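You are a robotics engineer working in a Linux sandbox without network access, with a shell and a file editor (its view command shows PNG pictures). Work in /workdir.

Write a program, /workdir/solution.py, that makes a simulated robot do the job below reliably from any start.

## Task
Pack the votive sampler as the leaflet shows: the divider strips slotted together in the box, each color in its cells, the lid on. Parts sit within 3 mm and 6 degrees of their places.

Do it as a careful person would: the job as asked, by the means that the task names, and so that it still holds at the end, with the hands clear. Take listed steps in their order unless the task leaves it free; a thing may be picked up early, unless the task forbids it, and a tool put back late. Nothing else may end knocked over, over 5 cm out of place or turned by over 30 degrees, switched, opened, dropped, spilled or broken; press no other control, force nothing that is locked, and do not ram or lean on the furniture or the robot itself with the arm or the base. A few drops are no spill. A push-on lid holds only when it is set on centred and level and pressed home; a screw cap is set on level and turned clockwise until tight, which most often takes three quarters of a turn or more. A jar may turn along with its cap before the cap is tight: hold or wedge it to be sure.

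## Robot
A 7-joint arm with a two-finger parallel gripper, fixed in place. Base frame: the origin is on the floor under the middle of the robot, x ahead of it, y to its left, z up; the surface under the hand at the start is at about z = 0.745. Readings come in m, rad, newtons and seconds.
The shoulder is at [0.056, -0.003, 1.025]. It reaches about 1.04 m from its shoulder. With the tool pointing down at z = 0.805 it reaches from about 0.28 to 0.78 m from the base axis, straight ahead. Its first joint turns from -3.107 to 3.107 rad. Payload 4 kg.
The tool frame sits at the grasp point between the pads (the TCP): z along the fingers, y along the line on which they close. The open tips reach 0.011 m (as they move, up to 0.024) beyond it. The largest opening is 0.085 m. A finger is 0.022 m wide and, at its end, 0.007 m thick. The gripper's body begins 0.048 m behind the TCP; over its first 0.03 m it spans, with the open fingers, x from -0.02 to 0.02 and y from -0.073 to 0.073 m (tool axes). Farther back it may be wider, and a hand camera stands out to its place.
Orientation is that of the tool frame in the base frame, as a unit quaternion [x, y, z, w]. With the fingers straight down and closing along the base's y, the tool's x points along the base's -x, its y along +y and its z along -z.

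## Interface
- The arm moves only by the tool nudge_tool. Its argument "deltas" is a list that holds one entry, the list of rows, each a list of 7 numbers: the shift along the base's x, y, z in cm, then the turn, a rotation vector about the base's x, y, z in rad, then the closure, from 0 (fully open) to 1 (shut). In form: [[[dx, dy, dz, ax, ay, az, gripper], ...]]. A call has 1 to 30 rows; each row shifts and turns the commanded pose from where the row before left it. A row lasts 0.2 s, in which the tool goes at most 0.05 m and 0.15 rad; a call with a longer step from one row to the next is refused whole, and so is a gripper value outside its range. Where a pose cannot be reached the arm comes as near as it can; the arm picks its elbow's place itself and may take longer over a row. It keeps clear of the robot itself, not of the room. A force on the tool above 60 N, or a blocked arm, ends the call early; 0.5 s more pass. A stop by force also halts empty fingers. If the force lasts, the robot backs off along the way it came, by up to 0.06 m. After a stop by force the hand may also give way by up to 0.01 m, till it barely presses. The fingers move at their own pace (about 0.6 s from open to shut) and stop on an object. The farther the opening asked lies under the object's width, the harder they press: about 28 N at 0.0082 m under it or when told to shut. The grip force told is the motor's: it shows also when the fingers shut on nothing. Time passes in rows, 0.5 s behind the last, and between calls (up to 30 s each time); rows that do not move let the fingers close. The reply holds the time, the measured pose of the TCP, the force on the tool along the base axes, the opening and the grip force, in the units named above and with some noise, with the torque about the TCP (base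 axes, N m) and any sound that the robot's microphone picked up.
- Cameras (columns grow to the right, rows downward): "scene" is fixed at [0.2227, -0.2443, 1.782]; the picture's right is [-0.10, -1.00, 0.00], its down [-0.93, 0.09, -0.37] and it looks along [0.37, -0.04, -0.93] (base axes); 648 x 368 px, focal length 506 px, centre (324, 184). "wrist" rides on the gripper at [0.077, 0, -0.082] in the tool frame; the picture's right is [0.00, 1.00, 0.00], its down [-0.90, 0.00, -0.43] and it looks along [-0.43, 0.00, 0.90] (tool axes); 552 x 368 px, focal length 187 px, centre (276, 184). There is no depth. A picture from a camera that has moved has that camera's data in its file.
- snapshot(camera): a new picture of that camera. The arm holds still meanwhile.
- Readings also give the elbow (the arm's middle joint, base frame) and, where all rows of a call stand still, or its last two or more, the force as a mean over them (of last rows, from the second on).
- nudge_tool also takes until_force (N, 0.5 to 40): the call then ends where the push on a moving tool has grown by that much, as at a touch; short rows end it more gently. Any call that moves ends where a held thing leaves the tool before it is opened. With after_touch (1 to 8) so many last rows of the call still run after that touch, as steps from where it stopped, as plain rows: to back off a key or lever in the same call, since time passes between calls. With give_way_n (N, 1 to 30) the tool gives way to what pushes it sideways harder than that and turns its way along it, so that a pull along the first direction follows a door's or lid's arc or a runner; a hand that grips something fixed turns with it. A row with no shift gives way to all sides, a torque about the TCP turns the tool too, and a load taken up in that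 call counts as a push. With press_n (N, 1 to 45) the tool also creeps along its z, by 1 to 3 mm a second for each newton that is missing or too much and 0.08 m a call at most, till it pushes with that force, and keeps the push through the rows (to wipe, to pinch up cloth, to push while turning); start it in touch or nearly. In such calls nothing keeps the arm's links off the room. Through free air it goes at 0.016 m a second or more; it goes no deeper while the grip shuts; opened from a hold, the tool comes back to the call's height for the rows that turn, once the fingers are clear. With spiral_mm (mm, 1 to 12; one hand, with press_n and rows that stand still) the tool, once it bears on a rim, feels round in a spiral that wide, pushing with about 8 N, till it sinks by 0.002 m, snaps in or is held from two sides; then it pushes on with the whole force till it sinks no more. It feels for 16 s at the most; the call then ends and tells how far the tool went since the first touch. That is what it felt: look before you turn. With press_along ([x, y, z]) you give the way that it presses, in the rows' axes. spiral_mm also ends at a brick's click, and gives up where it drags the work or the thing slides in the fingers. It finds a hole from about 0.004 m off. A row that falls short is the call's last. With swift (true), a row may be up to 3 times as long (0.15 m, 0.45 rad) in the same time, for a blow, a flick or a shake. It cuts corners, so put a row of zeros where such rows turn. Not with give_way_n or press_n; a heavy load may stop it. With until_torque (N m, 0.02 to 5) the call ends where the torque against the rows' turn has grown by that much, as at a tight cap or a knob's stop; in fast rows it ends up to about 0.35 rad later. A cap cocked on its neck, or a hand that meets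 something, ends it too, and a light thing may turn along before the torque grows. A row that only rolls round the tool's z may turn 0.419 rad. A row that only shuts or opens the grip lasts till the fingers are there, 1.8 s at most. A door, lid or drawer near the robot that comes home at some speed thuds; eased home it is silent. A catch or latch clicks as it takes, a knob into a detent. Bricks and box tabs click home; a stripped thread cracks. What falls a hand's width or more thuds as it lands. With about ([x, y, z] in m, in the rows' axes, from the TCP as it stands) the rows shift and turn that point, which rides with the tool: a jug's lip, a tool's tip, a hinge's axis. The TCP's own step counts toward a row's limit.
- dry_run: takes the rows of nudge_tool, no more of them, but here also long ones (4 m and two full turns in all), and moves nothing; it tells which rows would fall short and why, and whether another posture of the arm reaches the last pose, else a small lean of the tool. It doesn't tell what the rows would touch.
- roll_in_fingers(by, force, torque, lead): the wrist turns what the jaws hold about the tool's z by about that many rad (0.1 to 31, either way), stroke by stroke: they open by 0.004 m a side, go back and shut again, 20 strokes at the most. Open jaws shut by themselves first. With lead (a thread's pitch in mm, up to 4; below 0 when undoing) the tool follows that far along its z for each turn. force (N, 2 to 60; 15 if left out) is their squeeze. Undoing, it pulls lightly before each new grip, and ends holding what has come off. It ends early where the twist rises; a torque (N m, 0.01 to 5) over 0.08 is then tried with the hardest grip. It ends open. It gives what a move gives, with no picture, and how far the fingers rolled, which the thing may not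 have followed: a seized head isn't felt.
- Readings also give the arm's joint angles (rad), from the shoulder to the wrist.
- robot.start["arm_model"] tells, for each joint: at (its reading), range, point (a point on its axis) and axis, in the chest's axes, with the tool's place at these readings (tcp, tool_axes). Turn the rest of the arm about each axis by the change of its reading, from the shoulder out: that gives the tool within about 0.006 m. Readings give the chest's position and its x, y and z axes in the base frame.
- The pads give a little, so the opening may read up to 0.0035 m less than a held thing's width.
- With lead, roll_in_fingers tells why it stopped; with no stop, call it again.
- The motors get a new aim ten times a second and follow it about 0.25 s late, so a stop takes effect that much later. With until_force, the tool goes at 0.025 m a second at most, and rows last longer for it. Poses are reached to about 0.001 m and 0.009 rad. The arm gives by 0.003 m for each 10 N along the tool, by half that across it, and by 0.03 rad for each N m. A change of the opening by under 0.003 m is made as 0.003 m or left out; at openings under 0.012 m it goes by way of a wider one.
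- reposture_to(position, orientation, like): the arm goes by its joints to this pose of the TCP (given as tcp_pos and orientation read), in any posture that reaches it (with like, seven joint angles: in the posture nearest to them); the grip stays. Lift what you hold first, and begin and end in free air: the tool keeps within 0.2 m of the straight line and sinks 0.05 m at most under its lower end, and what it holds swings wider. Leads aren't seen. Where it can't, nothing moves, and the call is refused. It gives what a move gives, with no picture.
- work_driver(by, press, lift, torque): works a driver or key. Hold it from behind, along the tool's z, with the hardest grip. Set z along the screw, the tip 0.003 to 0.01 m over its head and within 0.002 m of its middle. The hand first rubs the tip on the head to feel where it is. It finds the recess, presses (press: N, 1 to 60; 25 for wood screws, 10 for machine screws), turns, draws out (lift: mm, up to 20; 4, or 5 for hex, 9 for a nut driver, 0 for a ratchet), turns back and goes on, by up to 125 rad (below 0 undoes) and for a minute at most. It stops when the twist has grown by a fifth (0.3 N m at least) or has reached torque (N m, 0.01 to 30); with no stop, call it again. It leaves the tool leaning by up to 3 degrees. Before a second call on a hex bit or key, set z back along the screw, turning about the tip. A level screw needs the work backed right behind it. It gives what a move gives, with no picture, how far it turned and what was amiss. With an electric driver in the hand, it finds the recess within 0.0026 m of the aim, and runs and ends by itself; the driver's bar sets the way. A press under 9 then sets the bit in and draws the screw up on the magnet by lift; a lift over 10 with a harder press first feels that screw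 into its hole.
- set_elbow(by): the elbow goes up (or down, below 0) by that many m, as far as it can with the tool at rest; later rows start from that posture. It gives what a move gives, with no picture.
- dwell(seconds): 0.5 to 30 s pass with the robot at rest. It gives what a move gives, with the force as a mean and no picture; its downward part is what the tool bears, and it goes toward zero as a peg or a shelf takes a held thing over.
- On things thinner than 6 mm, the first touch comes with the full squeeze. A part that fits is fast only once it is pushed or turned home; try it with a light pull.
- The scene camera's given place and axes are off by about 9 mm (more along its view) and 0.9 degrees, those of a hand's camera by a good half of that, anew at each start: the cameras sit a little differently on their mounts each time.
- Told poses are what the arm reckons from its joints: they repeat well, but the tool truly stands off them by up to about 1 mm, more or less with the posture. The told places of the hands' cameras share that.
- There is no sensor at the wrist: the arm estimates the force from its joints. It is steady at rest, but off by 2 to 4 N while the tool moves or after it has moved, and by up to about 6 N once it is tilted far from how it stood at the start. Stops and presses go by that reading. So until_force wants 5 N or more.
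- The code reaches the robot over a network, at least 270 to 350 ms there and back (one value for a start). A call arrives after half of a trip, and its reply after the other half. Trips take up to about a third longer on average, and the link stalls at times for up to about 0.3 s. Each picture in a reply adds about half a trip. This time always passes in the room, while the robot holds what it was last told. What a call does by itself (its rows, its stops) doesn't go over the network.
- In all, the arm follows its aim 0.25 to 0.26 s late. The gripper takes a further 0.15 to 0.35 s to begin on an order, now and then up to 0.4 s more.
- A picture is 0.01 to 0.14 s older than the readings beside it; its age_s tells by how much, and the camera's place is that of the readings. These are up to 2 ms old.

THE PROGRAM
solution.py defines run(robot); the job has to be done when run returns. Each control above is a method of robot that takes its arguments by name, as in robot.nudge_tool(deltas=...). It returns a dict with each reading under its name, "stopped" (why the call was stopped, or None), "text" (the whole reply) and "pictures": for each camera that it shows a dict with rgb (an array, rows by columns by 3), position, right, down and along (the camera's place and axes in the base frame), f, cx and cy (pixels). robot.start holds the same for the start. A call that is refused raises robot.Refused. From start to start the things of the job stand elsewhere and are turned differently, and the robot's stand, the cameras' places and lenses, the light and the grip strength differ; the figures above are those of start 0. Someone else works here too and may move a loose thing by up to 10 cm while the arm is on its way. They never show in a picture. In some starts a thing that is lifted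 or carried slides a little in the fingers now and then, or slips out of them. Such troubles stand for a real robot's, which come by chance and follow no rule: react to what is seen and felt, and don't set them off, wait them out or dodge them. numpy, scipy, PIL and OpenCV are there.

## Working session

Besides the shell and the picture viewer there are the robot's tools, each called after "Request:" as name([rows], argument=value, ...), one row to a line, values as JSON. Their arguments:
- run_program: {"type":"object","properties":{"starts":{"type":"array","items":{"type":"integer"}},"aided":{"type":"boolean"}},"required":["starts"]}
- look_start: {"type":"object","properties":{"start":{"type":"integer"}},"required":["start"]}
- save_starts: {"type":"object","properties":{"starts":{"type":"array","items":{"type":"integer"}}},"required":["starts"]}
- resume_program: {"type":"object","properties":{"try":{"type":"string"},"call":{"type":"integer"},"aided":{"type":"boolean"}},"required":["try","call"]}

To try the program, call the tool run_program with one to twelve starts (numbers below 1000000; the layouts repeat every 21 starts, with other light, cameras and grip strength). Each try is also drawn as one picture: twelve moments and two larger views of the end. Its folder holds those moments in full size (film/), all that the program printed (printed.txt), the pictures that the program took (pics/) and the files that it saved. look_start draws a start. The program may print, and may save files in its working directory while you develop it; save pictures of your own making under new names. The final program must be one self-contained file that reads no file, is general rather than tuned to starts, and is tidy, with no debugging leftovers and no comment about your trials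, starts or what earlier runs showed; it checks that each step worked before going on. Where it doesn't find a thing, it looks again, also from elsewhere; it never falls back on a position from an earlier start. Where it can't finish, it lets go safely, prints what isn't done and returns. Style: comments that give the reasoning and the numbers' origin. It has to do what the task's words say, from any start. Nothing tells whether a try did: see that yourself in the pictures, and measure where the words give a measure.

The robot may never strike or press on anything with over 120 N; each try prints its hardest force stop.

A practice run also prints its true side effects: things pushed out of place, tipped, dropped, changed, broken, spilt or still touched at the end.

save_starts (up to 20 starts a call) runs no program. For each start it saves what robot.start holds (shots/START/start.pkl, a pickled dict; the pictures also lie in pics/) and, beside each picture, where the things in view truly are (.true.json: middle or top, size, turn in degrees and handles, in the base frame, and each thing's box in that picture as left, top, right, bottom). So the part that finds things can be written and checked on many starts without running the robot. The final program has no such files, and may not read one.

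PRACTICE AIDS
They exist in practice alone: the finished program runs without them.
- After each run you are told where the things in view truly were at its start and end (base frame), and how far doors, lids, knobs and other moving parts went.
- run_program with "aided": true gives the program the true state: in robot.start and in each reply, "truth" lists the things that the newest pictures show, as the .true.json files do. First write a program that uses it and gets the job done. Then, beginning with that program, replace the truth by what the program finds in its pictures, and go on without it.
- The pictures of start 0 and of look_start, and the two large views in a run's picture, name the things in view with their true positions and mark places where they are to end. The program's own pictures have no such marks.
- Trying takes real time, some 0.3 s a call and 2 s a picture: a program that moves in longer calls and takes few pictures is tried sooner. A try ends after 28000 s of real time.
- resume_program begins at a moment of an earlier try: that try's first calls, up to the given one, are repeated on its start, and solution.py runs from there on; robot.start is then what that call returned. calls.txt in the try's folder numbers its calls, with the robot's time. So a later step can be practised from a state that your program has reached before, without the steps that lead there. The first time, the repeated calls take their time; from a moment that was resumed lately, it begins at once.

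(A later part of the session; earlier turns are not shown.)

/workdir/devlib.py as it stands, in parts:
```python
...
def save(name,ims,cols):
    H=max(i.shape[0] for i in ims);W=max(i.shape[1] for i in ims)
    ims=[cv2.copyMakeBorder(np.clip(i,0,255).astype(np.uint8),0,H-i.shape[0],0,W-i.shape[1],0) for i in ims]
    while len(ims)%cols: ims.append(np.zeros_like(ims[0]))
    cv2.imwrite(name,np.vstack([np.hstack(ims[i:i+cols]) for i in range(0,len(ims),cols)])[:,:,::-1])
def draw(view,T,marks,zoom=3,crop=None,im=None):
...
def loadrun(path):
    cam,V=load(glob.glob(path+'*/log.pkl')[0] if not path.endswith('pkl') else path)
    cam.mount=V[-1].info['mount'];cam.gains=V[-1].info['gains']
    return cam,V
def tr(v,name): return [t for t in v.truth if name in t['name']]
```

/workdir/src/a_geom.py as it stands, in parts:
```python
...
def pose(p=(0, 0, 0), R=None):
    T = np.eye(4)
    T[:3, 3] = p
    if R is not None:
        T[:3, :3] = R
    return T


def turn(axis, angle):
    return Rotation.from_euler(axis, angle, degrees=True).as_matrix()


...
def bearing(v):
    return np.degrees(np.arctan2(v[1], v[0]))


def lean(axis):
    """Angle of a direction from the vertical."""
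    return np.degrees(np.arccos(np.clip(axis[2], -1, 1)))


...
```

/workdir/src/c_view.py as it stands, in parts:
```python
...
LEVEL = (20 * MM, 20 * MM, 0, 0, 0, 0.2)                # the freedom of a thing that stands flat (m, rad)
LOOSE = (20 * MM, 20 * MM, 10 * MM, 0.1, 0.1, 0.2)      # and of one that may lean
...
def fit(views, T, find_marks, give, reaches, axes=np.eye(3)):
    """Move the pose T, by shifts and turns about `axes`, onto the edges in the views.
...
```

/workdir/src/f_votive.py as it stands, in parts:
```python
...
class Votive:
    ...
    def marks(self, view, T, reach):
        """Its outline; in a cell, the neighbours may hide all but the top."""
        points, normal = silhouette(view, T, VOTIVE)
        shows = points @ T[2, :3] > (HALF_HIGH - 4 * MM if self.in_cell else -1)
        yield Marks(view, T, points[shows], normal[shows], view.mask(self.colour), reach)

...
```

```bash
cd /workdir && cat src/c_view.py src/d_box.py
```

```text
# ---------------------------------------------------------------- pictures

# The colours in the room, as log(red / green) and log(blue / green) after white
# balance. These ratios hardly change with the shading.
COLOURS = {"pink": (0.33, 0.06), "purple": (0.17, 0.42), "green": (-0.23, -0.31),
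           "mat": (-0.33, 0.0), "lid": (-0.46, -0.26), "ribbon": (0.2, -0.64),
           "brown": (0.2, -0.35), "cream": (0.06, -0.13), "white": (0.0, 0.0), "label": (0.62, -0.07)}


class Camera:
    """What is learned about the wrist camera in this start."""

    def __init__(self):
        self.mount = np.eye(4)      # its true seat, seen from its told one
        self.gains = np.ones(3)     # undo its colour cast


class View:
    """A wrist picture with the pose that it was taken from."""

    def __init__(self, picture, tcp, gap, camera):
        self.raw = np.asarray(picture["rgb"], np.float32)
        axes = np.column_stack([picture["right"], picture["down"], picture["along"]])
        self.told = pose(picture["position"], Rotation.from_matrix(axes).as_matrix())
        self.f = picture["f"]
        self.centre = np.array([picture["cx"], picture["cy"]]) - 0.5    # pixel middles lie at whole numbers
        self.tcp, self.gap, self.camera = tcp, gap, camera
        self.cache = {}

    @property
    def pose(self):
        return self.told @ self.camera.mount

    @property
    def eye(self):
        return self.pose[:3, 3]

    def project(self, points, mount=None):
        T = self.pose if mount is None else self.told @ mount
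        local = (np.asarray(points, float) - T[:3, 3]) @ T[:3, :3]
        return local[..., :2] / np.maximum(local[..., 2:], 5 * MM) * self.f + self.centre

    def on_level(self, uv, z):
        """Where the rays through these pixels meet the height z."""
        uv = (np.asarray(uv, float) - self.centre) / self.f
        rays = np.concatenate([uv, np.ones_like(uv[..., :1])], -1) @ self.pose[:3, :3].T
        return self.eye + rays * (z - self.eye[2]) / np.minimum(rays[..., 2:], -0.05)

    def kept(self, name, make):
        if name not in self.cache:
            self.cache[name] = make()
        return self.cache[name]

    @property
    def rgb(self):
        """White-balanced, with the grain smoothed."""
        return self.kept("rgb", lambda: cv2.GaussianBlur(self.raw * self.camera.gains.astype(np.float32), (0, 0), 0.6))

    @property
    def clear(self):
        """1 where the gripper does not cover the picture."""
        def make():
            covered = np.zeros(self.raw.shape[:2], np.uint8)
            palm = (37 * MM, np.array([(y, z) for y in (-45 * MM, 45 * MM) for z in (-72 * MM, -80 * MM)]))
            for width, outline in gripper_parts(self.gap) + [palm]:
                corners = [(x, y, z) for x in (-width, width) for y, z in outline]
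                uv = self.project(apply(self.tcp, corners))
                cv2.fillConvexPoly(covered, cv2.convexHull(uv.round().astype(np.int32)), 1)
            covered[[0, -1], :] = covered[:, [0, -1]] = 1
            return np.float32(1 - cv2.dilate(covered, np.ones((7, 7), np.uint8)))
        return self.kept("clear", make)

    def sees(self, uv):
        return sample(self.clear, uv) > 0.99

    def mask(self, *names):
        """1 where the nearest of the known colours is one of these."""
        def labels():
            logs = np.log(self.rgb + 4)
            chroma = logs[..., None, ::2] - logs[..., None, 1:2]
            return ((chroma - np.float32(list(COLOURS.values()))) ** 2).sum(-1).argmin(-1)
        wanted = np.isin(list(COLOURS), names)
        return self.kept(names, lambda: np.float32(wanted[self.kept("labels", labels)] * self.clear))

    def from_above(self, image, grid, z):
        """An image resampled on a grid of base x, y at the height z."""
        return sample(image, self.project(np.dstack([grid, np.full(grid.shape[:2], z)])))


def sample(image, uv):
    """Bilinear samples of an image; zero outside it."""
    rows = np.float32(uv if uv.ndim == 3 else uv.reshape(1, -1, 2)).clip(-9, 9999)
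    values = cv2.remap(image, rows, None, cv2.INTER_LINEAR) if uv.size else np.zeros(0)
    return values.reshape(uv.shape[:-1] + image.shape[2:])


def floor_grid(middle, half, step):
    """Base x, y on a square grid."""
    n = int(half / step)
    return middle[:2] + step * np.stack(np.mgrid[-n:n + 1, -n:n + 1], -1)


def balance(camera, views):
    """The grey table is the commonest bright thing in an overview: make it neutral."""
    pixels = np.concatenate([view.raw[view.clear > 0] for view in views])
    light = pixels.sum(1)
    low, high = np.percentile(light, [60, 90])
    grey = np.median(pixels[(light >= low) & (light <= high)], axis=0)
    camera.gains = 150 / grey
    for view in views:
        view.cache.clear()


# ----------------------------------------------------------- fitting models

LEVEL = (20 * MM, 20 * MM, 0, 0, 0, 0.2)                # the freedom of a thing that stands flat (m, rad)
LOOSE = (20 * MM, 20 * MM, 10 * MM, 0.1, 0.1, 0.2)      # and of one that may lean


def straight_edge(view, T, start, end, outward, count):
    """Points along a model's edge, and its normals in the picture."""
    points = np.linspace(start, end, count)
    uv = view.project(apply(T, points))
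    normal = unit(view.project(apply(T, points + 0.01 * (end - start))) - uv)[:, ::-1] * [1, -1]
    side = np.sum((view.project(apply(T, points + MM * outward)) - uv) * normal, 1)
    return points, normal * np.where(side < 0, -1, 1)[:, None]


def silhouette(view, T, corners):
    """Points about 3 px apart on the outline of a convex model, and its normals in the picture."""
    uv = view.project(apply(T, corners))
    a = cv2.convexHull(np.float32(uv), returnPoints=False)[:, 0]
    b = np.roll(a, -1)
    length = np.linalg.norm(uv[b] - uv[a], axis=1)
    counts = np.clip(np.round(length / 3), 1, 60).astype(int)
    share = np.concatenate([(np.arange(n) + 0.5) / n for n in counts])[:, None]
    a, b = np.repeat(a, counts), np.repeat(b, counts)
    return corners[a] + share * (corners[b] - corners[a]), unit(uv[b] - uv[a])[:, ::-1] * [1, -1]


class Marks:
    """The edges found in one view near a model's points: where, within `reach`
    pixels along the normals, the colours of `mask` end. No edge is expected
    beside the colours named in `hidden`."""

    def __init__(self, view, T, points, normal, mask, reach, hidden=()):
        uv = view.project(apply(T, points))
        steps = np.arange(-reach - 2, reach + 2.01, 0.25)
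        line = uv[:, None] + steps[:, None] * normal[:, None]
        along = normal[:, None, ::-1] * [1, -1]
        rgb, inside = (sum(sample(image, line + k * along) for k in (-0.7, 0, 0.7)) / 3 for image in (view.rgb, mask))
        steps = steps[8:-8]
        ends = np.clip(inside[:, :-16] - inside[:, 16:], 0, 1)
        contrast = np.linalg.norm(rgb[:, 5:-11] - rgb[:, 11:-5], axis=2) * (ends > 0.3)
        best = (contrast * ends / (1 + (steps / reach) ** 2)).argmax(1)
        # The centroid of the contrast's peak places the edge to a fraction of a pixel.
        peak = contrast * (np.abs(np.arange(len(steps)) - best[:, None]) <= 5)
        weight = np.clip(peak - 0.7 * peak.max(1, keepdims=True), 0, None)
        found = uv + (weight @ steps / (weight.sum(1) + 1e-9))[:, None] * normal
        in_sight = view.sees(uv - 2 * normal) & view.sees(uv + 2 * normal)
        if hidden:
            in_sight &= sample(view.mask(*hidden), uv + 4 * normal) < 0.5
        good = in_sight & view.sees(found + 2 * normal) & (peak.max(1) > 5) & (np.abs(steps[best]) < reach)
        self.view, self.expected = view, in_sight.sum()
        self.points, self.found, self.normal = points[good], found[good], normal[good]

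    def errors(self, T, mount=None):
        return np.sum((self.view.project(apply(T, self.points), mount) - self.found) * self.normal, 1)


def solve(errors, v, give, scale):
    """Robust Gauss-Newton from `v`. `give` is how far from zero each unknown may
    plausibly lie (0 holds it), `scale` the error at which trust halves."""
    free = np.flatnonzero(give)
    prior = (0.5 / np.asarray(give)[free]) ** 2
    v = np.array(v, float)
    for _ in range(5):
        e = errors(v)
        J = np.column_stack([(errors(v + 1e-6 * step) - e) / 1e-6 for step in np.eye(len(v))[free]])
        w = 1 / (1 + (e / scale) ** 2)
        v[free] -= np.linalg.solve(J.T @ (w[:, None] * J) + np.diag(prior), J.T @ (w * e) + prior * v[free])
    return v


def fit(views, T, find_marks, give, reaches, axes=np.eye(3)):
    """Move the pose T, by shifts and turns about `axes`, onto the edges in the views.

    Returns it with the share of the edges in sight that then fit."""
    frame = pose(T[:3, 3], axes)
    local = inv(frame) @ T

    def errors(v):
        # Blur widens a thing on all sides alike: that is the seventh unknown, in pixels.
        moved = frame @ twist(v) @ local
        return np.concatenate([m.errors(moved) for m in marks]) + v[6]

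    v = np.zeros(7)
    for reach in reaches:
        marks = [m for view in views for m in find_marks(view, T, reach)]
        if sum(len(m.points) for m in marks) < 8:
            return T, 0.0
        v = solve(errors, v, [*give, 0.1], 0.25 * reach)
        T = frame @ twist(v) @ local
    return T, np.sum(np.abs(errors(v)) < 1.2) / sum(m.expected for m in marks)


# --------------------------------------------------------------------- box

SIDES = [(turn("z", 90 * k)[:, 0], turn("z", 90 * k)[:, 1]) for k in range(4)]    # (outward, along)


def spot_box(view):
    """A rough pose of the empty box in an overview: a pale square ringed by dark mat."""
    step = 3 * MM
    grid = floor_grid(view.eye, 0.45, step)
    pale = view.from_above(view.mask("cream", "white") - view.mask("mat"), grid, RIM_Z)
    offsets = floor_grid(np.zeros(2), 0.126, step)
    best = (0.0, None)
    for yaw in range(-45, 45, 3):
        half = np.abs(offsets @ turn("z", yaw)[:2, :2]).max(-1)
        inside, ring = (half < BOX_IN) & (half > BOX_IN - 15 * MM), (half > BOX_OUT) & (half < BOX_OUT + 12 * MM)
        kernel = inside / inside.sum() - ring / ring.sum()
        score = cv2.filter2D(pale, -1, kernel, borderType=cv2.BORDER_CONSTANT) / 2
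        at = np.unravel_index(score.argmax(), score.shape)
        if score[at] > best[0]:
            best = (score[at], pose([*grid[at], RIM_Z], turn("z", yaw)))
    return best[1] if best[0] > 0.5 else None


def rim_marks(view, box, reach):
    """The outline of the box's rim against the mat, which has far less red."""
    eye = apply(inv(box), view.eye)
    for out, along in SIDES:
        slope = (BOX_TOP - eye @ out) / eye[2]
        if slope > 0.02:            # else the wall is seen from outside
            # Seen steeply, the chamfer's foot makes the outline, else the flat's edge.
            steep = slope * RIM_BEVEL < BOX_OUT - BOX_TOP
            edge = BOX_OUT * out - RIM_BEVEL * UP if steep else BOX_TOP * out
            points, normal = straight_edge(view, box, edge - 68 * MM * along, edge + 68 * MM * along, out, 35)
            yield Marks(view, box, points, normal, view.rgb[..., 0] / 80, reach, ("white", *LEAFLET[0]) * (reach < 8))


def box_marks(view, box, reach):
    """The rim's outline, and its inner edge against the shade in the box, which shows from any side."""
    yield from rim_marks(view, box, reach)
    for out, along in SIDES:
        edge = straight_edge(view, box, BOX_IN * out - 68 * MM * along, BOX_IN * out + 68 * MM * along, -out, 35)
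        yield Marks(view, box, *edge, view.rgb[..., 0] / 60, reach, LEAFLET[0])


def calibrate(views, box):
    """Fit the box's pose and the camera's seat to views from several sides; None if they do not fit."""
    camera = views[0].camera

    def unpack(v):
        return box @ twist(v), camera.mount @ twist(v[7:])

    def errors(v):
        moved, mount = unpack(v)
        return np.concatenate([m.errors(moved, mount) for m in marks]) + v[6]

    for reach in (16, 10, 5, 3, 2, 2):
        marks = [m for view in views for m in (rim_marks if reach > 5 else box_marks)(view, box, reach)]
        if sum(len(m.points) for m in marks) < 50 * len(views):
            return None
        v = solve(errors, np.zeros(13), [0.02, 0.02, 0.01, 0, 0, 0.1, 0.2] + [0.005] * 3 + [0.01] * 3, 0.15 * reach)
        share = np.mean(np.abs(errors(v)) < 0.7)
        box, camera.mount = unpack(v)
    for view in views:
        view.cache.clear()
    return box if share > 0.7 else None
```

```bash
cd /workdir && cat src/e_strip.py src/f_votive.py src/g_lid.py dev_tail.py devlib.py sh.py at.sh lg.sh
```

```text
# ------------------------------------------------------------------ strips

# A strip's frame lies in the middle of its upper edge, with x along it.
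STRIP = np.array([(x, y, z) for x in (-STRIP_HALF, STRIP_HALF)
                  for y in (-STRIP_THICK / 2, STRIP_THICK / 2) for z in (0, -STRIP_HIGH)])
# The corners are bevelled. The hand's camera, over the +x end, sees the full length
# there, and at the other end the shorter upper edge.
STRIP_ENDS = {1: 72.7 * MM, -1: 71 * MM}


def strip_marks(view, strip, reach):
    """A strip's outline against the mat."""
    yield Marks(view, strip, *silhouette(view, strip, STRIP), 1 - view.mask("mat"), reach)


def divider_marks(colour, view, strip, reach):
    """The far side of a strip's upper edge, against the floor of the box, which is less red or less bright."""
    away = -np.sign(apply(inv(strip), view.eye)[1]) * np.array([0, 1, 0])
    ends = [STRIP_THICK / 2 * away + [x, 0, 0] for x in (-60 * MM, 60 * MM)]
    mask = view.mask("brown") if colour == "brown" else view.rgb[..., 2] / 60
    yield Marks(view, strip, *straight_edge(view, strip, *ends, away, 40), mask, reach)


def strip_colour(view, strip):
    line = view.project(apply(strip, np.linspace([-60 * MM, 0, 0], [60 * MM, 0, 0], 40)))
    red, _, blue = np.median(sample(view.rgb, line[view.sees(line)]), axis=0)
    return "brown" if red > 1.2 * blue else "white"


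def find_strips(view, box):
    """The strips that stand on the mat, as (colour, pose).

    A strip's upper edge is a line of its length with mat beyond both of its
    ends and along the side that faces away from the camera."""
    step, z = 2 * MM, box[2, 3] + BOARD + STRIP_HIGH
    grid = floor_grid(box[:2, 3], 0.36, step)
    mat, other = (view.from_above(image, grid, z) for image in (view.mask("mat"), view.clear - view.mask("mat")))
    offsets = floor_grid(np.zeros(2), STRIP_HALF + 12 * MM, step)
    best, yaws = np.zeros_like(mat), np.zeros_like(mat)

    def mean(image, along, across):
        local = offsets @ axes
        region = (local[..., 0] > along[0]) & (local[..., 0] < along[1]) & (np.abs(local[..., 1] - across) < 1.6 * MM)
        return cv2.filter2D(image, -1, np.float32(region / region.sum()), borderType=cv2.BORDER_CONSTANT)

    length, beyond = np.array([-1, 1]) * STRIP_HALF, STRIP_HALF + np.array([4, 11]) * MM
    for yaw in bearing(box[:3, 0]) + np.arange(-90, 90, 3):
        axes = turn("z", yaw)[:2, :2]
        far_side = np.where((grid - view.eye[:2]) @ axes[:, 1] > 0, mean(mat, length, 6 * MM), mean(mat, length, -6 * MM))
        score = mean(other, length, 0) * far_side * mean(mat, beyond, 0) * mean(mat, -beyond[::-1], 0)
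        yaws[score > best] = yaw
        best = np.maximum(best, score)
    best[np.abs((grid - box[:2, 3]) @ box[:2, :2]).max(-1) < BOX_OUT + 15 * MM] = 0
    found = []
    while best.max() > 0.45:
        at = np.unravel_index(best.argmax(), best.shape)
        rough = pose([*grid[at], z], turn("z", yaws[at]))
        strip, share = fit([view], rough, strip_marks, LEVEL, (4, 2, 2))
        if share > 0.55:
            found.append((strip_colour(view, strip), strip))
        local = np.abs((grid - grid[at]) @ rough[:2, :2])
        best[(local[..., 0] < STRIP_HALF) & (local[..., 1] < 20 * MM)] = 0
    return found


def strip_end(view, strip, side, reach):
    """How far along its x the strip's end on `side` (+1 or -1) lies off the
    model's, seen from within the strip's plane; None if there is no such end."""
    step = 0.25 * MM
    along = STRIP_ENDS[side] + np.arange(-reach - 3 * MM, reach + 3 * MM, step)
    across = np.arange(-22, 23) * step
    points = np.stack(np.meshgrid(side * along, across, [0.0], indexing="ij"), -1)[:, :, 0]
    image = cv2.blur(sample(view.rgb, view.project(apply(strip, points))), (5, 5))
    # The colour must change on the strip's line, and a ridge must end there; an edge
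    # of the background runs across the flanks as well. The fingers' play is 1.5 mm.
    line, flanks = image[:, 16:29], (image[:, 3:16], image[:, 29:42])
    ridge = np.minimum(*(np.linalg.norm(line - flank, axis=2) for flank in flanks))
    change = np.linalg.norm(line[16:] - line[:-16], axis=2)
    score = np.minimum(change, ridge[:-16] - ridge[16:])
    row, column = np.unravel_index(score.argmax(), score.shape)
    if score[row, column] < 12:
        return None
    slope = np.linalg.norm(line[10:-6, column] - line[6:-10, column], axis=1) * (np.abs(np.arange(len(score)) - row) <= 7)
    weight = np.clip(slope - 0.7 * slope.max(), 0, None)
    return side * (weight @ along[8:-8] / weight.sum() - STRIP_ENDS[side])


# ----------------------------------------------------------------- votives

# A votive's frame lies in the middle of its wax, with z toward the wick. Its foot has a 2 mm bevel.
HALF_HIGH = VOTIVE_HIGH / 2
RING = np.array([turn("z", angle)[:, 0] for angle in range(0, 360, 10)])
VOTIVE = np.vstack([radius * RING + z * UP for radius, z in
                    ((R_FOOT - 2 * MM, -HALF_HIGH), (R_FOOT, 2 * MM - HALF_HIGH), (R_TOP, HALF_HIGH))])
R_MIDDLE = (R_FOOT + R_TOP) / 2


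class Votive:
    def __init__(self, colour, T, in_cell=False):
        self.colour, self.pose, self.in_cell = colour, T, in_cell

    @property
    def middle(self):
        return self.pose[:3, 3]

    @property
    def lying(self):
        return bool(45 < lean(self.pose[:3, 2]) < 135)

    def marks(self, view, T, reach):
        """Its outline; in a cell, the neighbours may hide all but the top."""
        points, normal = silhouette(view, T, VOTIVE)
        shows = points @ T[2, :3] > (HALF_HIGH - 4 * MM if self.in_cell else -1)
        yield Marks(view, T, points[shows], normal[shows], view.mask(self.colour), reach)

    def outline(self, view):
        """Its picture, as a mask."""
        image = np.zeros(view.raw.shape[:2], np.uint8)
        corners = view.project(apply(self.pose, VOTIVE)).clip(-999, 1999)
        return cv2.fillConvexPoly(image, cv2.convexHull(corners.round().astype(np.int32)), 1)

    def in_sight(self, view):
        """The share of it that is neither behind the gripper nor outside the picture."""
        return view.sees(view.project(apply(self.pose, VOTIVE))).mean()

    def is_gone(self, view):
        """Whether the view shows its place without it."""
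        inside = self.outline(view) * view.clear
        return self.in_sight(view) > 0.7 and (inside * view.mask(self.colour)).sum() < 0.25 * inside.sum()

    def distance_field(self):
        wax = cylinder(self.pose, R_TOP, -HALF_HIGH, HALF_HIGH)
        wick = cylinder(self.pose, MM, 0, HALF_HIGH + WICK)
        return lambda points: np.minimum(wax(points), wick(points))

    def wick_contrast(self, view):
        """How strongly a speck stands out of the wax on the end that faces the camera."""
        end = np.sign(apply(inv(self.pose), view.eye)[2]) * UP
        near = np.array([(HALF_HIGH + h) * end + r * RING for h in np.arange(0, WICK, MM) for r in np.arange(0, 3 * MM, MM / 2)])
        wax = np.float32(cv2.medianBlur(np.uint8(view.rgb.clip(0, 255)), 7))
        specks = np.linalg.norm(view.rgb - wax, axis=2) / (np.linalg.norm(wax, axis=2) + 100)
        return sample(specks, view.project(apply(self.pose, near))).max()


def fit_votive(views, colour, middle, rests):
    """The votive that explains the views best, and how well. `middle` is a point on the
    first view's ray to it; `rests` lists how it may rest there: (height, lying, in a cell)."""
    view, best = views[0], (None, -1.0)
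    size = view.f * R_MIDDLE / np.linalg.norm(middle - view.eye)        # its radius in pixels
    reaches = (0.6 * size, 0.3 * size + 1, 3, 2)
    for z, lying, in_cell in rests:
        start = view.on_level(view.project(middle), z + (R_MIDDLE if lying else HALF_HIGH))
        for R in [turn("ZY", [yaw, 90]) for yaw in range(0, 360, 45)] if lying else [np.eye(3)]:
            votive = Votive(colour, pose(start, R), in_cell)
            votive.pose, share = fit(views, votive.pose, votive.marks, (*LEVEL[:5], 0.5 * lying), reaches)
            # Two views also tell whether it is propped up on something; slight leans are only noise.
            if len(views) > 1:
                tip = 0 if in_cell else 0.2
                propped, better = fit(views, votive.pose, votive.marks, (*LOOSE[:3], tip, tip, 0.5 * lying), reaches)
                if better > share + 0.1:
                    votive.pose, share = propped, better
            # Standing is the likelier, where both would fit.
            share -= 0.05 * votive.lying
            if share > best[1]:
                best = (votive, share)
        if best[1] > 0.88:
            break
    return best


def orient(votive, views):
    """Turn a votive's pose end for end if the wick, or else the bevel on the foot, says so."""
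    # A wick's contrast is 0.085 or more; that of the camera's grain stays under 0.04.
    wick = max(votive.wick_contrast(view) for view in views[votive.lying:]) - 0.06
    options = []
    for T in (votive.pose, votive.pose @ pose(R=turn("x", 180))):
        T, share = fit(views, T, votive.marks, (*LEVEL[:5], 0.2 * votive.lying), (3, 2))
        faces_camera = apply(inv(T), views[-1].eye)[2] > 0
        options.append((share + 4 * wick * faces_camera, T))
    votive.pose = max(options, key=lambda option: option[0])[1]


def find_votives(view, rests_at, known=()):
    """The votives in a view besides the known ones: blobs of their colours and width."""
    found = []
    for colour in LEAFLET[0]:
        mask = cv2.medianBlur(np.uint8(view.mask(colour)), 3)
        for votive in known:
            mask[cv2.dilate(votive.outline(view), np.ones((5, 5), np.uint8)) * (votive.colour == colour) > 0] = 0
        for _ in range(8):
            depth = cv2.distanceTransform(mask, cv2.DIST_L2, 5)
            if depth.max() < 4:
                break
            # The middle of the ridge that runs through the deepest pixel.
            _, ridges = cv2.connectedComponents(np.uint8(depth > 0.8 * depth.max()))
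            uv = np.argwhere(ridges == ridges.flat[depth.argmax()]).mean(0)[::-1]
            middle = view.on_level(uv, RIM_Z + BOARD + HALF_HIGH)
            radius = depth.max() / view.f * apply(inv(view.pose), middle)[2]
            cv2.circle(mask, uv.round().astype(int), int(1.3 * depth.max()) + 1, 0, -1)
            if radius > 0.5 * R_MIDDLE and np.linalg.norm(middle - view.eye) < 0.55:
                votive, share = fit_votive([view], colour, middle, rests_at(middle))
                if share > 0.5 and all(np.linalg.norm(votive.middle - v.middle) > 1.5 * R_FOOT for v in (*known, *found)):
                    found.append(votive)
                    mask[cv2.dilate(votive.outline(view), np.ones((3, 3), np.uint8)) > 0] = 0
    return found


# --------------------------------------------------------------------- lid

# The lid's frame lies in the middle of its top, under the knob.
LID = np.array([(x, y, z) for x in (-LID_HALF, LID_HALF) for y in (-LID_HALF, LID_HALF) for z in (0, -LID_HIGH)])


def lid_marks(view, lid, reach):
    """The lid's outline, and the edges of its window and of its ribbon cross, which looks brown in the shade."""
    yield Marks(view, lid, *silhouette(view, lid, LID), view.mask("lid", "ribbon"), reach)
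    for out, along in SIDES:
        for side in (along, -along):
            edge = straight_edge(view, lid, RIBBON_HALF * side + 25 * MM * out, RIBBON_HALF * side + 76 * MM * out, side, 12)
            yield Marks(view, lid, *edge, view.mask("ribbon", "brown"), reach)
            edge = straight_edge(view, lid, WINDOW_HALF * out + 12 * MM * side, WINDOW_HALF * out + 62 * MM * side, -out, 12)
            yield Marks(view, lid, *edge, view.mask("lid"), min(reach, 6))


def find_lid(view, site):
    """The lid's pose, from its ribbon cross; None if the view does not show it."""
    step = 3 * MM
    grid = floor_grid(view.eye, 0.39, step)
    offsets = floor_grid(np.zeros(2), 0.09, step)
    # It stands on the mat or the table, unless it has been dropped on the box.
    for z in site.board_z + LID_HIGH + np.array([0, 25, 50]) * MM:
        ribbon = view.from_above(view.mask("ribbon"), grid, z)
        best = (0.0, None)
        for yaw in range(-45, 45, 5):
            local = np.sort(np.abs(offsets @ turn("z", yaw)[:2, :2]), -1)
            arms = (local[..., 1] > 20 * MM) & (local[..., 1] < LID_HALF)
            cross, beside = arms & (local[..., 0] < RIBBON_HALF), arms & (local[..., 0] > 2 * RIBBON_HALF)
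            score = cv2.filter2D(ribbon, -1, cross / cross.sum() - beside / beside.sum(), borderType=cv2.BORDER_CONSTANT)
            at = np.unravel_index(score.argmax(), score.shape)
            if score[at] > best[0]:
                best = (score[at], pose([*grid[at], z], turn("z", yaw)))
        if best[0] > 0.25 and site.holds(best[1][:3, 3]):
            lid, share = fit([view], best[1], lid_marks, LOOSE, (14, 10, 6, 3, 2, 2))
            if share > 0.65:
                return lid
    return None

# ---- dev hooks
import pickle as _pk, sys as _sys, traceback as _tb, time as _tm
import warnings;warnings.filterwarnings('ignore',message='Gimbal')
np.set_printoptions(precision=4, suppress=True, linewidth=250)
_L=[];_f=[None];_depth=[0]
def _w(*a):
    if _f[0] is None:_f[0]=open('dev.log','w')
    print('  '*_depth[0]+' '.join(map(str,a)),file=_f[0],flush=True)
def _s(x):
    if isinstance(x,np.ndarray) and x.shape==(4,4):
        if x[2,2]<-0.3: return 'H[%.1f %.1f %.1f|%.1f %.1f %.1f]'%(*x[:3,3]*1e3,*hand_angles(x))
        return 'T[%.1f %.1f %.1f|%.1f %.1f %.1f]'%(*x[:3,3]*1e3,*Rotation.from_matrix(x[:3,:3]).as_euler('ZYX',degrees=True))
    if isinstance(x,(float,np.floating)):return '%.4g'%x
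    if isinstance(x,(list,tuple)):return '('+','.join(_s(k) for k in x[:12])+')'
    if isinstance(x,View):return 'v%d'%getattr(x,'n',-1)
    if isinstance(x,(Arm,Job)):return ''
    if hasattr(x,'colour') and hasattr(x,'pose'):return x.colour+_s(x.pose)
    if isinstance(x,Transfer):return 'grasp'+_s(x.grasp)+' gap %.0f to'%(x.gap*1e3)+_s(x.goal@inv(x.held))
    if isinstance(x,Site):return ''
    if callable(x):return getattr(x,'__name__','f')
    return ' '.join(str(x).split())[:90]
class _R:
    def __init__(s,r):s.r=r;s.start=r.start;s.Refused=r.Refused;s.n=0;_R.me=s
    def __getattr__(s,k):
        def f(**a):
            s.n+=1;o=getattr(s.r,k)(**a);s.last=o
            if k!='snapshot':
                T=pose(o['tcp_pos'],Rotation.from_quat(o['orientation']).as_matrix())
                snd=[l for l in o['text'].splitlines() if any(w in l.lower() for w in ('sound','heard','thud','click'))]
                _w('#%d'%s.n,k[:5],len(a['deltas'][0]) if 'deltas' in a else '',a.get('until_force',''),'t=%.1f'%o['time'],_s(T),'F',np.round(o['wrist_force'],1),'M',np.round(o['wrist_torque'],2),'gap %.1f'%(o['finger_gap']*1e3),o['gripper_force'],'STOP '+str(o['stopped']) if o['stopped'] else '',*snd)
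            return o
        return f
_QUIET=('check_hold','overview','lift','track_box','take_in','look_at','travel','release','accept','step','pack','approach','votive_in_hand')
_look=Arm.look
def _lk(s):
    v=_look(s);o=s.robot.last;c=dict(o['pictures']['wrist']);v.n=len(_L)
    c['rgb']=cv2.imencode('.png',np.asarray(c['rgb'],np.uint8))[1].tobytes()
    c.update(tag=_sys._getframe(1).f_code.co_name,tcp=s.tcp,gap=s.gap,truth=o.get('truth'),call=s.robot.n,mount=s.camera.mount,gains=s.camera.gains);_L.append(c)
    _w('#%d'%s.robot.n,'look v%d'%v.n,c['tag']);return v
Arm.look=_lk
def _wrap(f,pre):
    def g(*a,**k):
        if not pre and _sys._getframe(1).f_code.co_name in('find_votives','fit_votive','find_strips','find_lid'):return f(*a,**k)
        if pre:_w('>',f.__name__,*map(_s,a),*['%s=%s'%(n,_s(x)) for n,x in k.items()]);_depth[0]+=1
        try:o=f(*a,**k)
        except BaseException as e:
            _w('!',f.__name__,repr(e));(print(f.__name__,_R.me.n,e) if _depth[0]==1 else 0);raise
        finally:_depth[0]-=pre
        if o is not None or not pre:_w('<',f.__name__,*([] if pre else map(_s,a[:3])),'=',_s(o))
        return o
    g.__name__=f.__name__
    return g
for _n in 'calibrate spot_box find_strips find_lid fit_votive strip_end fit'.split():
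    if _n in globals():globals()[_n]=_wrap(globals()[_n],0)
for _c in Job.__mro__[:-1]:
    for _n,_g in list(vars(_c).items()):
        if callable(_g) and _n[0]!='_' and _n not in globals().get('_QUIET',()):setattr(_c,_n,_wrap(_g,1))
_mv=Arm.move
def _move(s,*w,**k):
    _w('move',_s(w[-1]));return _mv(s,*w,**k)
Arm.move=_move
_run=run
def run(robot):
    try:_run(_R(robot))
    except BaseException:
        _w(_tb.format_exc());print(_tb.format_exc()[-600:])
    finally:_pk.dump(_L,open('log.pkl','wb'))
import pickle,glob,sys,time
exec(''.join(open(f).read() for f in sorted(glob.glob('/workdir/src/*.py'))))
np.set_printoptions(precision=4,suppress=True,linewidth=200)
def load(path):
    L=pickle.load(open(path,'rb'));cam=Camera();V=[]
    for c in L:
        if 'rgb' not in c: continue
        if isinstance(c['rgb'],bytes): c['rgb']=cv2.imdecode(np.frombuffer(c['rgb'],np.uint8),1)
        v=View(c,c['tcp'],c['gap'],cam);v.tag=c['tag'];v.truth=c.get('truth');v.info=c;V.append(v)
    return cam,V
def calibrated(s):
    cam,V=load(f'runs/005_start{s}/log.pkl')
    balance(cam,V[:1]);b=spot_box(V[0]);B=[v for v in V if v.tag=='box']
    b=calibrate(B+V[:3],b)
    for v in V:v.cache.clear()
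    return cam,V,b
def save(name,ims,cols):
    H=max(i.shape[0] for i in ims);W=max(i.shape[1] for i in ims)
    ims=[cv2.copyMakeBorder(np.clip(i,0,255).astype(np.uint8),0,H-i.shape[0],0,W-i.shape[1],0) for i in ims]
    while len(ims)%cols: ims.append(np.zeros_like(ims[0]))
    cv2.imwrite(name,np.vstack([np.hstack(ims[i:i+cols]) for i in range(0,len(ims),cols)])[:,:,::-1])
def draw(view,T,marks,zoom=3,crop=None,im=None):
    if im is None: im=cv2.resize(np.clip(view.rgb*1.3,0,255).astype(np.uint8),None,fx=zoom,fy=zoom,interpolation=cv2.INTER_CUBIC)
    P=[]
    for m in marks:
        e=m.errors(T)
        for p,q,k in zip(m.found,view.project(apply(T,m.points)),e):
            cv2.circle(im,tuple(((p+.5)*zoom*16).astype(int)),16,(255,255,0) if abs(k)<1 else (255,0,0),-1,shift=4);P.append(q)
            cv2.circle(im,tuple(((q+.5)*zoom*16).astype(int)),8,(0,0,255),-1,shift=4)
    if crop:
        c=(np.mean(P,0) if P else view.project(T[:3,3]))*zoom
        im=cv2.getRectSubPix(im,(crop,crop),tuple(np.round(c)))
    return im
def loadrun(path):
    cam,V=load(glob.glob(path+'*/log.pkl')[0] if not path.endswith('pkl') else path)
    cam.mount=V[-1].info['mount'];cam.gains=V[-1].info['gains']
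    return cam,V
def tr(v,name): return [t for t in v.truth if name in t['name']]
from devlib import *
cam,V=loadrun('runs/'+sys.argv[1])
ids=[int(x) for x in sys.argv[2].split(',')]
z=float(sys.argv[3]) if len(sys.argv)>3 else 1
box=[int(x) for x in sys.argv[4].split(',')] if len(sys.argv)>4 else [0,0,552,368]
ims=[]
for i in ids:
    im=cv2.resize(np.clip(V[i].raw*cam.gains*1.25,0,255).astype(np.uint8)[box[1]:box[3],box[0]:box[2]],None,fx=z,fy=z,interpolation=cv2.INTER_CUBIC)
    cv2.putText(im,'%d %s'%(i,V[i].tag),(3,14),0,.5,(255,255,0));ims.append(im)
save('pics/a.png',ims,max(1,min(len(ims),1700//ims[0].shape[1])))
#!/bin/bash
# at.sh RUN call before after
f=$(ls /workdir/runs/$1*/dev.log | head -1); n=$(grep -n "#$2 " $f | head -1 | cut -d: -f1)
sed -n "$((n-$3)),$((n+$4))p" $f | sed -E 's/^ +//; s/ M \[.*\] gap/ gap/; s/ t=[0-9.]+//; s/nudge //; s/STOP.*/STOP/' | grep -v '^move' | cut -c1-${W:-160}
#!/bin/bash
# compact log: lg.sh RUN [from] [to]
grep -n -v -E '^\s*(move|#[0-9]+ nudge)' /workdir/runs/$1*/dev.log | sed -E 's/: +/: /' | awk -F: -v a=${2:-0} -v b=${3:-99999} '$1>=a && $1<=b' | cut -c1-170
```

```bash
cd /workdir && ls runs | tail -20 && cat runs/010_start9/printed.txt | head -30 && python sh.py 010_start9 51,52 3 150,60,400,300
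```

```text
005_start7
005_start9
006_start0
007_start0
008_start0
008_start1
008_start2
008_start3
009_start4
009_start5
009_start6
009_start7
009_start8
009_start9
010_start10
010_start5
010_start6
010_start7
010_start8
010_start9
fill 297 the votive met something on its way down
check_votives 475 a pose was out of reach
check_votives 495 a pose was out of reach
check_votives 523 a pose was out of reach
check_votives 553 a pose was out of reach
check_votives 583 a pose was out of reach
check_votives 613 a pose was out of reach
Not done, as a pose was out of reach: 0 strips, 0 votives and the lid are not in their places.
```

View /workdir/pics/a.png

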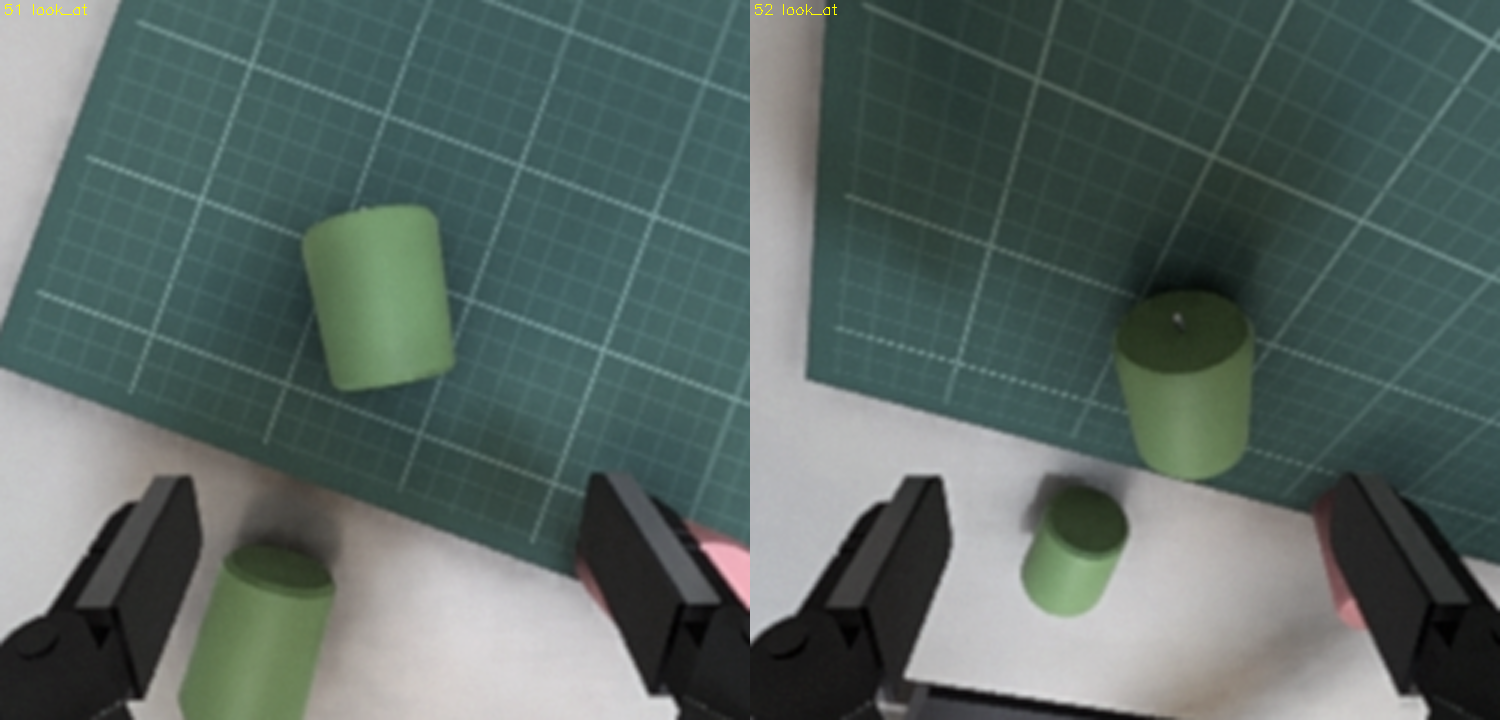

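```bash
cd /workdir && W=190 ./at.sh 010_start9 297 70 40; python - <<'E'
from devlib import *
cam,V=loadrun('runs/010_start9')
for i in range(51,58):
    print(i,V[i].tag,[(t['name'],np.round(np.array(t['centre'])*1e3,1),t.get('yaw'),t.get('tilt')) for t in tr(V[i],'green')])
E
```

```text
> carry  greenT[809.2 179.4 764.8|68.8 85.5 70.9] graspH[798.2 179.8 778.2|-2.2 31.5 0.0] gap 60 toH[542.0 182.8 787.8|30.0 30.0 0.0] None
#265 2  H[711.7 176.6 785.2|-13.7 55.2 -0.1] F [ 4.1 -0.2 -1.2] gap 60.5 0.0 
#266 5  H[798.3 180.1 813.5|-1.8 31.2 -0.3] F [ 1.7 -0.1 -1.9] gap 60.5 0.2 
#267 look v48 approach
< fit (v48) T[809.2 179.4 764.8|68.8 85.5 70.9] marks = (T[810.4 179.0 764.8|68.8 85.5 70.9],0.84)
> take  H[798.2 179.8 778.2|-2.2 31.5 0.0] 0.042 [[0.7861 0.1816 0.7464] [0.7862 0.1846 0.7469] [0.7863 0.1876 0.7479] [0.7864 0.1903 0.749
#268 4 10 H[798.1 179.7 777.7|-1.8 31.2 -0.2] F [ 3.4 -0.5 -1.4] gap 60.5 0.0 
#269 2  H[798.3 180.3 778.4|-2.2 31.2 -0.3] F [ 1.2 -3.1 -1.4] gap 40.9 27.6 
#270 2  H[798.3 179.6 793.4|-2.2 31.2 -0.2] F [ 2.8 -0.9 -1.2] gap 40.9 28.1 
#271 1  H[798.3 179.6 803.2|-2.3 31.2 -0.3] F [ 2.6 -1.2 -2.3] gap 40.9 27.8 
#272 9  H[541.3 183.4 818.3|29.7 29.7 0.0] F [ 1.3 -1.7 -0.5] gap 40.9 28.2 
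#273 look v49 carry
< fit (v49) T[550.7 188.3 804.5|120.4 89.7 90.4] marks = (T[551.8 188.6 807.9|120.4 89.7 90.4],0.75)
< fit (v49) T[550.7 188.3 804.5|120.4 89.7 90.4] marks = (T[551.5 188.4 807.5|-161.6 88.4 168.5],0.8036)
#274 1  H[541.0 183.1 810.3|29.8 29.7 -0.1] F [ 4.2 -2.1 -0.2] gap 40.9 27.7 
> lower  H[540.7 183.0 781.6|30.0 29.7 -0.3] touch=7
#275 3 7 H[540.3 183.6 787.8|30.0 30.2 -0.3] F [ 2.1 -0.4 -0.5] gap 40.9 27.6 STOP
< lower = 0.006164
#276 2  H[540.5 183.7 787.9|30.2 29.8 -0.9] F [ 2.7 -1.8 -0.3] gap 48.7 0.0 
#277 4  H[540.9 183.6 827.7|30.2 30.0 -0.6] F [ 3.6 -0.3  0.2] gap 48.7 0.1 
#278 2  H[540.4 183.8 827.6|30.2 29.8 -0.7] F [ 3.5 -0.7  0.3] gap 84.8 0.0 
#279 look v50 carry
< fit (v50) T[551.2 188.1 774.2|30.0 90.0 0.0] marks = (T[550.8 186.8 774.2|30.3 90.0 0.0],0.9857)
< carry = greenT[550.8 186.8 774.2|30.3 90.0 0.0]
> inspect  greenT[550.8 186.8 774.2|30.3 90.0 0.0]
#280 2  H[540.4 183.8 827.6|30.2 29.8 -0.7] F [ 3.6 -0.7  0.3] gap 84.8 0.1 
#281 2  H[499.0 166.2 837.0|20.8 24.5 -0.3] F [ 2.4 -0.9 -1.1] gap 84.8 0.2 
#282 1  H[499.7 166.7 837.5|20.8 24.6 -0.2] F [ 2.1 -1.1  0.4] gap 84.8 0.1 
#283 look v51 look_at
#284 2  H[499.7 166.8 837.6|20.8 24.6 -0.2] F [ 2.  -1.1  0.4] gap 84.8 0.0 
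#285 6  H[565.1 211.3 845.3|22.6 -15.4 0.4] F [ 2.5 -1.8  1.8] gap 84.8 0.0 
#286 look v52 look_at
< fit_votive (v51,v52) green [0.5505 0.1868 0.7742] = (greenT[552.8 187.9 774.7|18.2 80.2 167.8],0.8627)
< fit (v51,v52) T[552.8 187.9 774.7|18.2 80.2 167.8] marks = (T[552.8 188.0 774.7|18.0 80.2 167.8],0.9127)
< fit (v51,v52) T[552.8 187.9 774.7|18.2 80.2 -12.2] marks = (T[551.2 187.2 774.7|18.3 80.2 -12.2],0.7698)
< inspect = greenT[551.2 187.2 774.7|18.3 80.2 -12.2]
> carry  greenT[551.2 187.2 774.7|18.3 80.2 -12.2] graspH[558.6 191.6 790.0|30.6 -20.4 0.0] gap 60 toH[538.1 191.7 788.4|-15.0 60.0 0.0] None
#287 2  H[565.5 210.9 845.5|22.6 -15.1 0.1] F [ 2.  -0.9  1.7] gap 59.9 0.0 
#288 2  H[558.3 191.3 824.9|30.6 -20.5 0.0] F [ 0.5 -1.7  0.8] gap 59.9 0.0 
#289 look v53 approach
< fit (v53) T[551.2 187.2 774.7|18.3 80.2 -12.2] marks = (T[551.0 186.7 774.7|18.3 80.2 -12.2],0.9355)
> take  H[558.6 191.6 790.0|30.6 -20.4 0.0] 0.042 [[0.534 0.1762 0.7532] [0.5324 0.1789 0.7533] [0.5307 0.1815 0.754 ] [0.5291 0.1838 0.7552
#290 4 10 H[558.8 191.2 790.3|30.6 -20.5 0.0] F [ 0.7 -0.8  2. ] gap 59.9 0.1 
#291 2  H[558.9 191.3 790.3|30.6 -20.5 0.0] F [0.8 0.1 1.6] gap 41.2 27.2 
#292 2  H[559.0 191.1 805.8|30.6 -20.5 0.0] F [-0.6 -0.2  1.8] gap 41.2 27.8 
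#293 1  H[558.8 192.4 815.1|30.7 -20.5 0.1] F [ 1.  -0.1  0.7] gap 41.2 27.9 
#294 16  H[538.0 191.5 819.2|-14.8 59.7 -0.2] F [ 3.  -0.8 -2.5] gap 41.2 27.8 
#295 look v54 carry
< fit (v54) T[551.5 188.3 807.9|-15.1 0.2 -0.1] marks = (T[549.8 188.2 811.2|-15.1 0.2 -0.1],0.8947)
< fit (v54) T[551.5 188.3 807.9|-15.1 0.2 -0.1] marks = (T[551.9 187.4 807.3|-15.1 5.3 -0.1],0.9138)
#296 1  H[539.5 190.9 810.6|-14.7 59.8 -0.3] F [ 1.6 -1.9 -1.2] gap 41.2 27.1 
> lower  H[539.4 191.4 782.4|-15.0 59.9 0.0] touch=7
#297 3 7 H[539.9 190.8 792.1|-14.7 59.7 -0.4] F [ 2.  -1.7 -1.4] gap 41.2 27.8 STOP
< lower = 0.009741
! carry Retry('the votive met something on its way down')
! fill Retry('the votive met something on its way down')
> let_go 
#298 9  H[539.7 190.8 892.8|-14.7 59.7 -0.4] F [ 2.8 -3.  -1.6] gap 41.2 27.0 
#299 16  H[554.3 191.2 845.1|17.0 3.3 -0.2] F [ 2.7 -2.1  0. ] gap 23.5 2.7 STOP
#300 2  H[553.9 191.4 845.1|17.2 3.4 -0.0] F [ 2.3 -1.4 -0.7] gap 33.9 0.1 
#301 4  H[554.1 191.0 885.5|17.3 3.3 -0.2] F [ 1.5 -1.1 -1. ] gap 33.9 0.0 
> survey  wide=False
#302 1  H[553.9 191.2 907.9|17.3 3.3 -0.2] F [ 2.1 -2.   0.7] gap 33.9 0.1 
#303 2  H[553.9 191.5 907.7|17.3 3.3 -0.2] F [ 2.2 -1.9  0.9] gap 0.0 22.5 
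#304 8  H[521.6 -111.4 977.4|0.2 25.1 0.1] F [ 3.3 -1.1 -0.7] gap 0.0 22.8 
#305 look v55 overview
< fit (v55) T[581.2 -111.9 787.7|-0.1 0.0 0.0] box_marks = (T[581.4 -111.6 787.7|-0.0 0.0 0.0],0.9894)
< find_lid v55  = T[581.6 -502.4 816.0|-4.9 0.2 -0.1]
#306 8  H[521.2 -411.3 977.1|0.2 25.1 0.1] F [ 2.2 -2.2 -0.6] gap 0.0 22.7 
#307 look v56 overview
< find_lid v56  = T[582.0 -504.7 813.4|-4.9 0.1 -0.6]
#308 14  H[521.2 137.5 977.0|0.1 25.1 -0.0] F [ 0.4 -2.2 -0.9] gap 0.0 22.4 
#309 look v57 overview
< find_lid v57  = None
> fill  (1,2)
> inspect  greenT[536.7 188.2 777.4|0.0 0.0 0.0]
#310 2  H[521.2 138.5 977.3|0.2 25.1 -0.2] F [ 2.8  0.4 -0.9] gap 85.1 0.0 
#311 4  H[484.8 168.6 840.1|21.5 25.1 -0.1] F [ 0.  -1.8 -0.1] gap 85.1 0.0 
#312 1  H[485.0 168.4 840.2|21.4 25.2 -0.0] F [ 0.8 -2.2 -0.6] gap 85.1 0.0 
#313 look v58 look_at
#314 2  H[485.1 168.4 840.2|21.4 25.2 -0.0] F [ 0.9 -2.3 -0.6] gap 85.1 0.0 
#315 20  H[559.5 188.2 862.1|148.5 -4.7 0.1] F [ 1.7 -1.7  0.6] gap 85.1 0.0 
51 look_at [('green votive', array([434., 186., 765.]), -87.0, 88), ('green votive', array([ 632., -111.,  783.]), -131.0, 0), ('green votive', array([551., 188., 774.]), 122.0, 88)]
52 look_at [('green votive', array([434., 186., 765.]), -87.0, 88), ('green votive', array([ 632., -111.,  783.]), -131.0, 0), ('green votive', array([551., 188., 774.]), 122.0, 88)]
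53 approach [('green votive', array([434., 186., 765.]), -87.0, 88), ('green votive', array([ 632., -111.,  783.]), -131.0, 0), ('green votive', array([551., 188., 774.]), 122.0, 88)]
54 carry [('green votive', array([434., 186., 765.]), -87.0, 88), ('green votive', array([ 632., -111.,  783.]), -131.0, 0), ('green votive', array([552., 188., 808.]), 102.0, 8)]
55 overview [('green votive', array([434., 186., 765.]), -87.0, 88), ('green votive', array([ 632., -111.,  783.]), -131.0, 0), ('green votive', array([537., 189., 779.]), 128.0, 0)]
56 overview [('green votive', array([434., 186., 765.]), -87.0, 88), ('green votive', array([ 632., -111.,  783.]), -131.0, 0), ('green votive', array([537., 189., 779.]), 128.0, 0)]
57 overview [('green votive', array([434., 186., 765.]), -87.0, 88), ('green votive', array([ 632., -111.,  783.]), -131.0, 0), ('green votive', array([537., 189., 779.]), 128.0, 0)]
```

```bash
cd /workdir && cat > t22.py <<'E'
from devlib import *
cam,V=loadrun('runs/010_start9')
vs=[V[51],V[52]]
ims=[]
def S(T): return np.round(T[:3,3]*1e3,1),round(bearing(T[:3,2]),1),round(lean(T[:3,2]),1)
print(tr(V[51],'green')[2])
for yaw,t in ((32,88.6),(212,88.6)):
    v=Votive('green',pose([0.551,0.188,0.7742],turn('ZY',[yaw,t])))
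    T,sh=fit(vs,v.pose,v.marks,(*LEVEL[:5],.5),(8,4,3,2));print(S(T),sh)
    for w in vs: ims.append(draw(w,T,list(v.marks(w,T,2)),4,330))
    T,sh=fit(vs,T,v.marks,(*LOOSE[:3],.2,.2,.5),(8,4,3,2));print(S(T),sh)
    for w in vs: ims.append(draw(w,T,list(v.marks(w,T,2)),4,330))
save('pics/a.png',ims,4)
E
python t22.py
```

```text
{'name': 'green votive', 'centre': [0.551, 0.188, 0.774], 'size': [0.042, 0.042, 0.05], 'yaw': 122.0, 'tilt': 88, 'foot_top_z': [0.745, 0.804]}
(array([550.6, 186.7, 774.2]), np.float64(30.5), np.float64(88.6)) 0.9291338582677166
(array([550.8, 187. , 775. ]), np.float64(30.5), np.float64(87.1)) 0.9140625
(array([552.4, 187.8, 774.2]), np.float64(-152.2), np.float64(88.6)) 0.696969696969697
(array([551.5, 187.3, 771.9]), np.float64(-151.3), np.float64(82.7)) 0.6865671641791045
```

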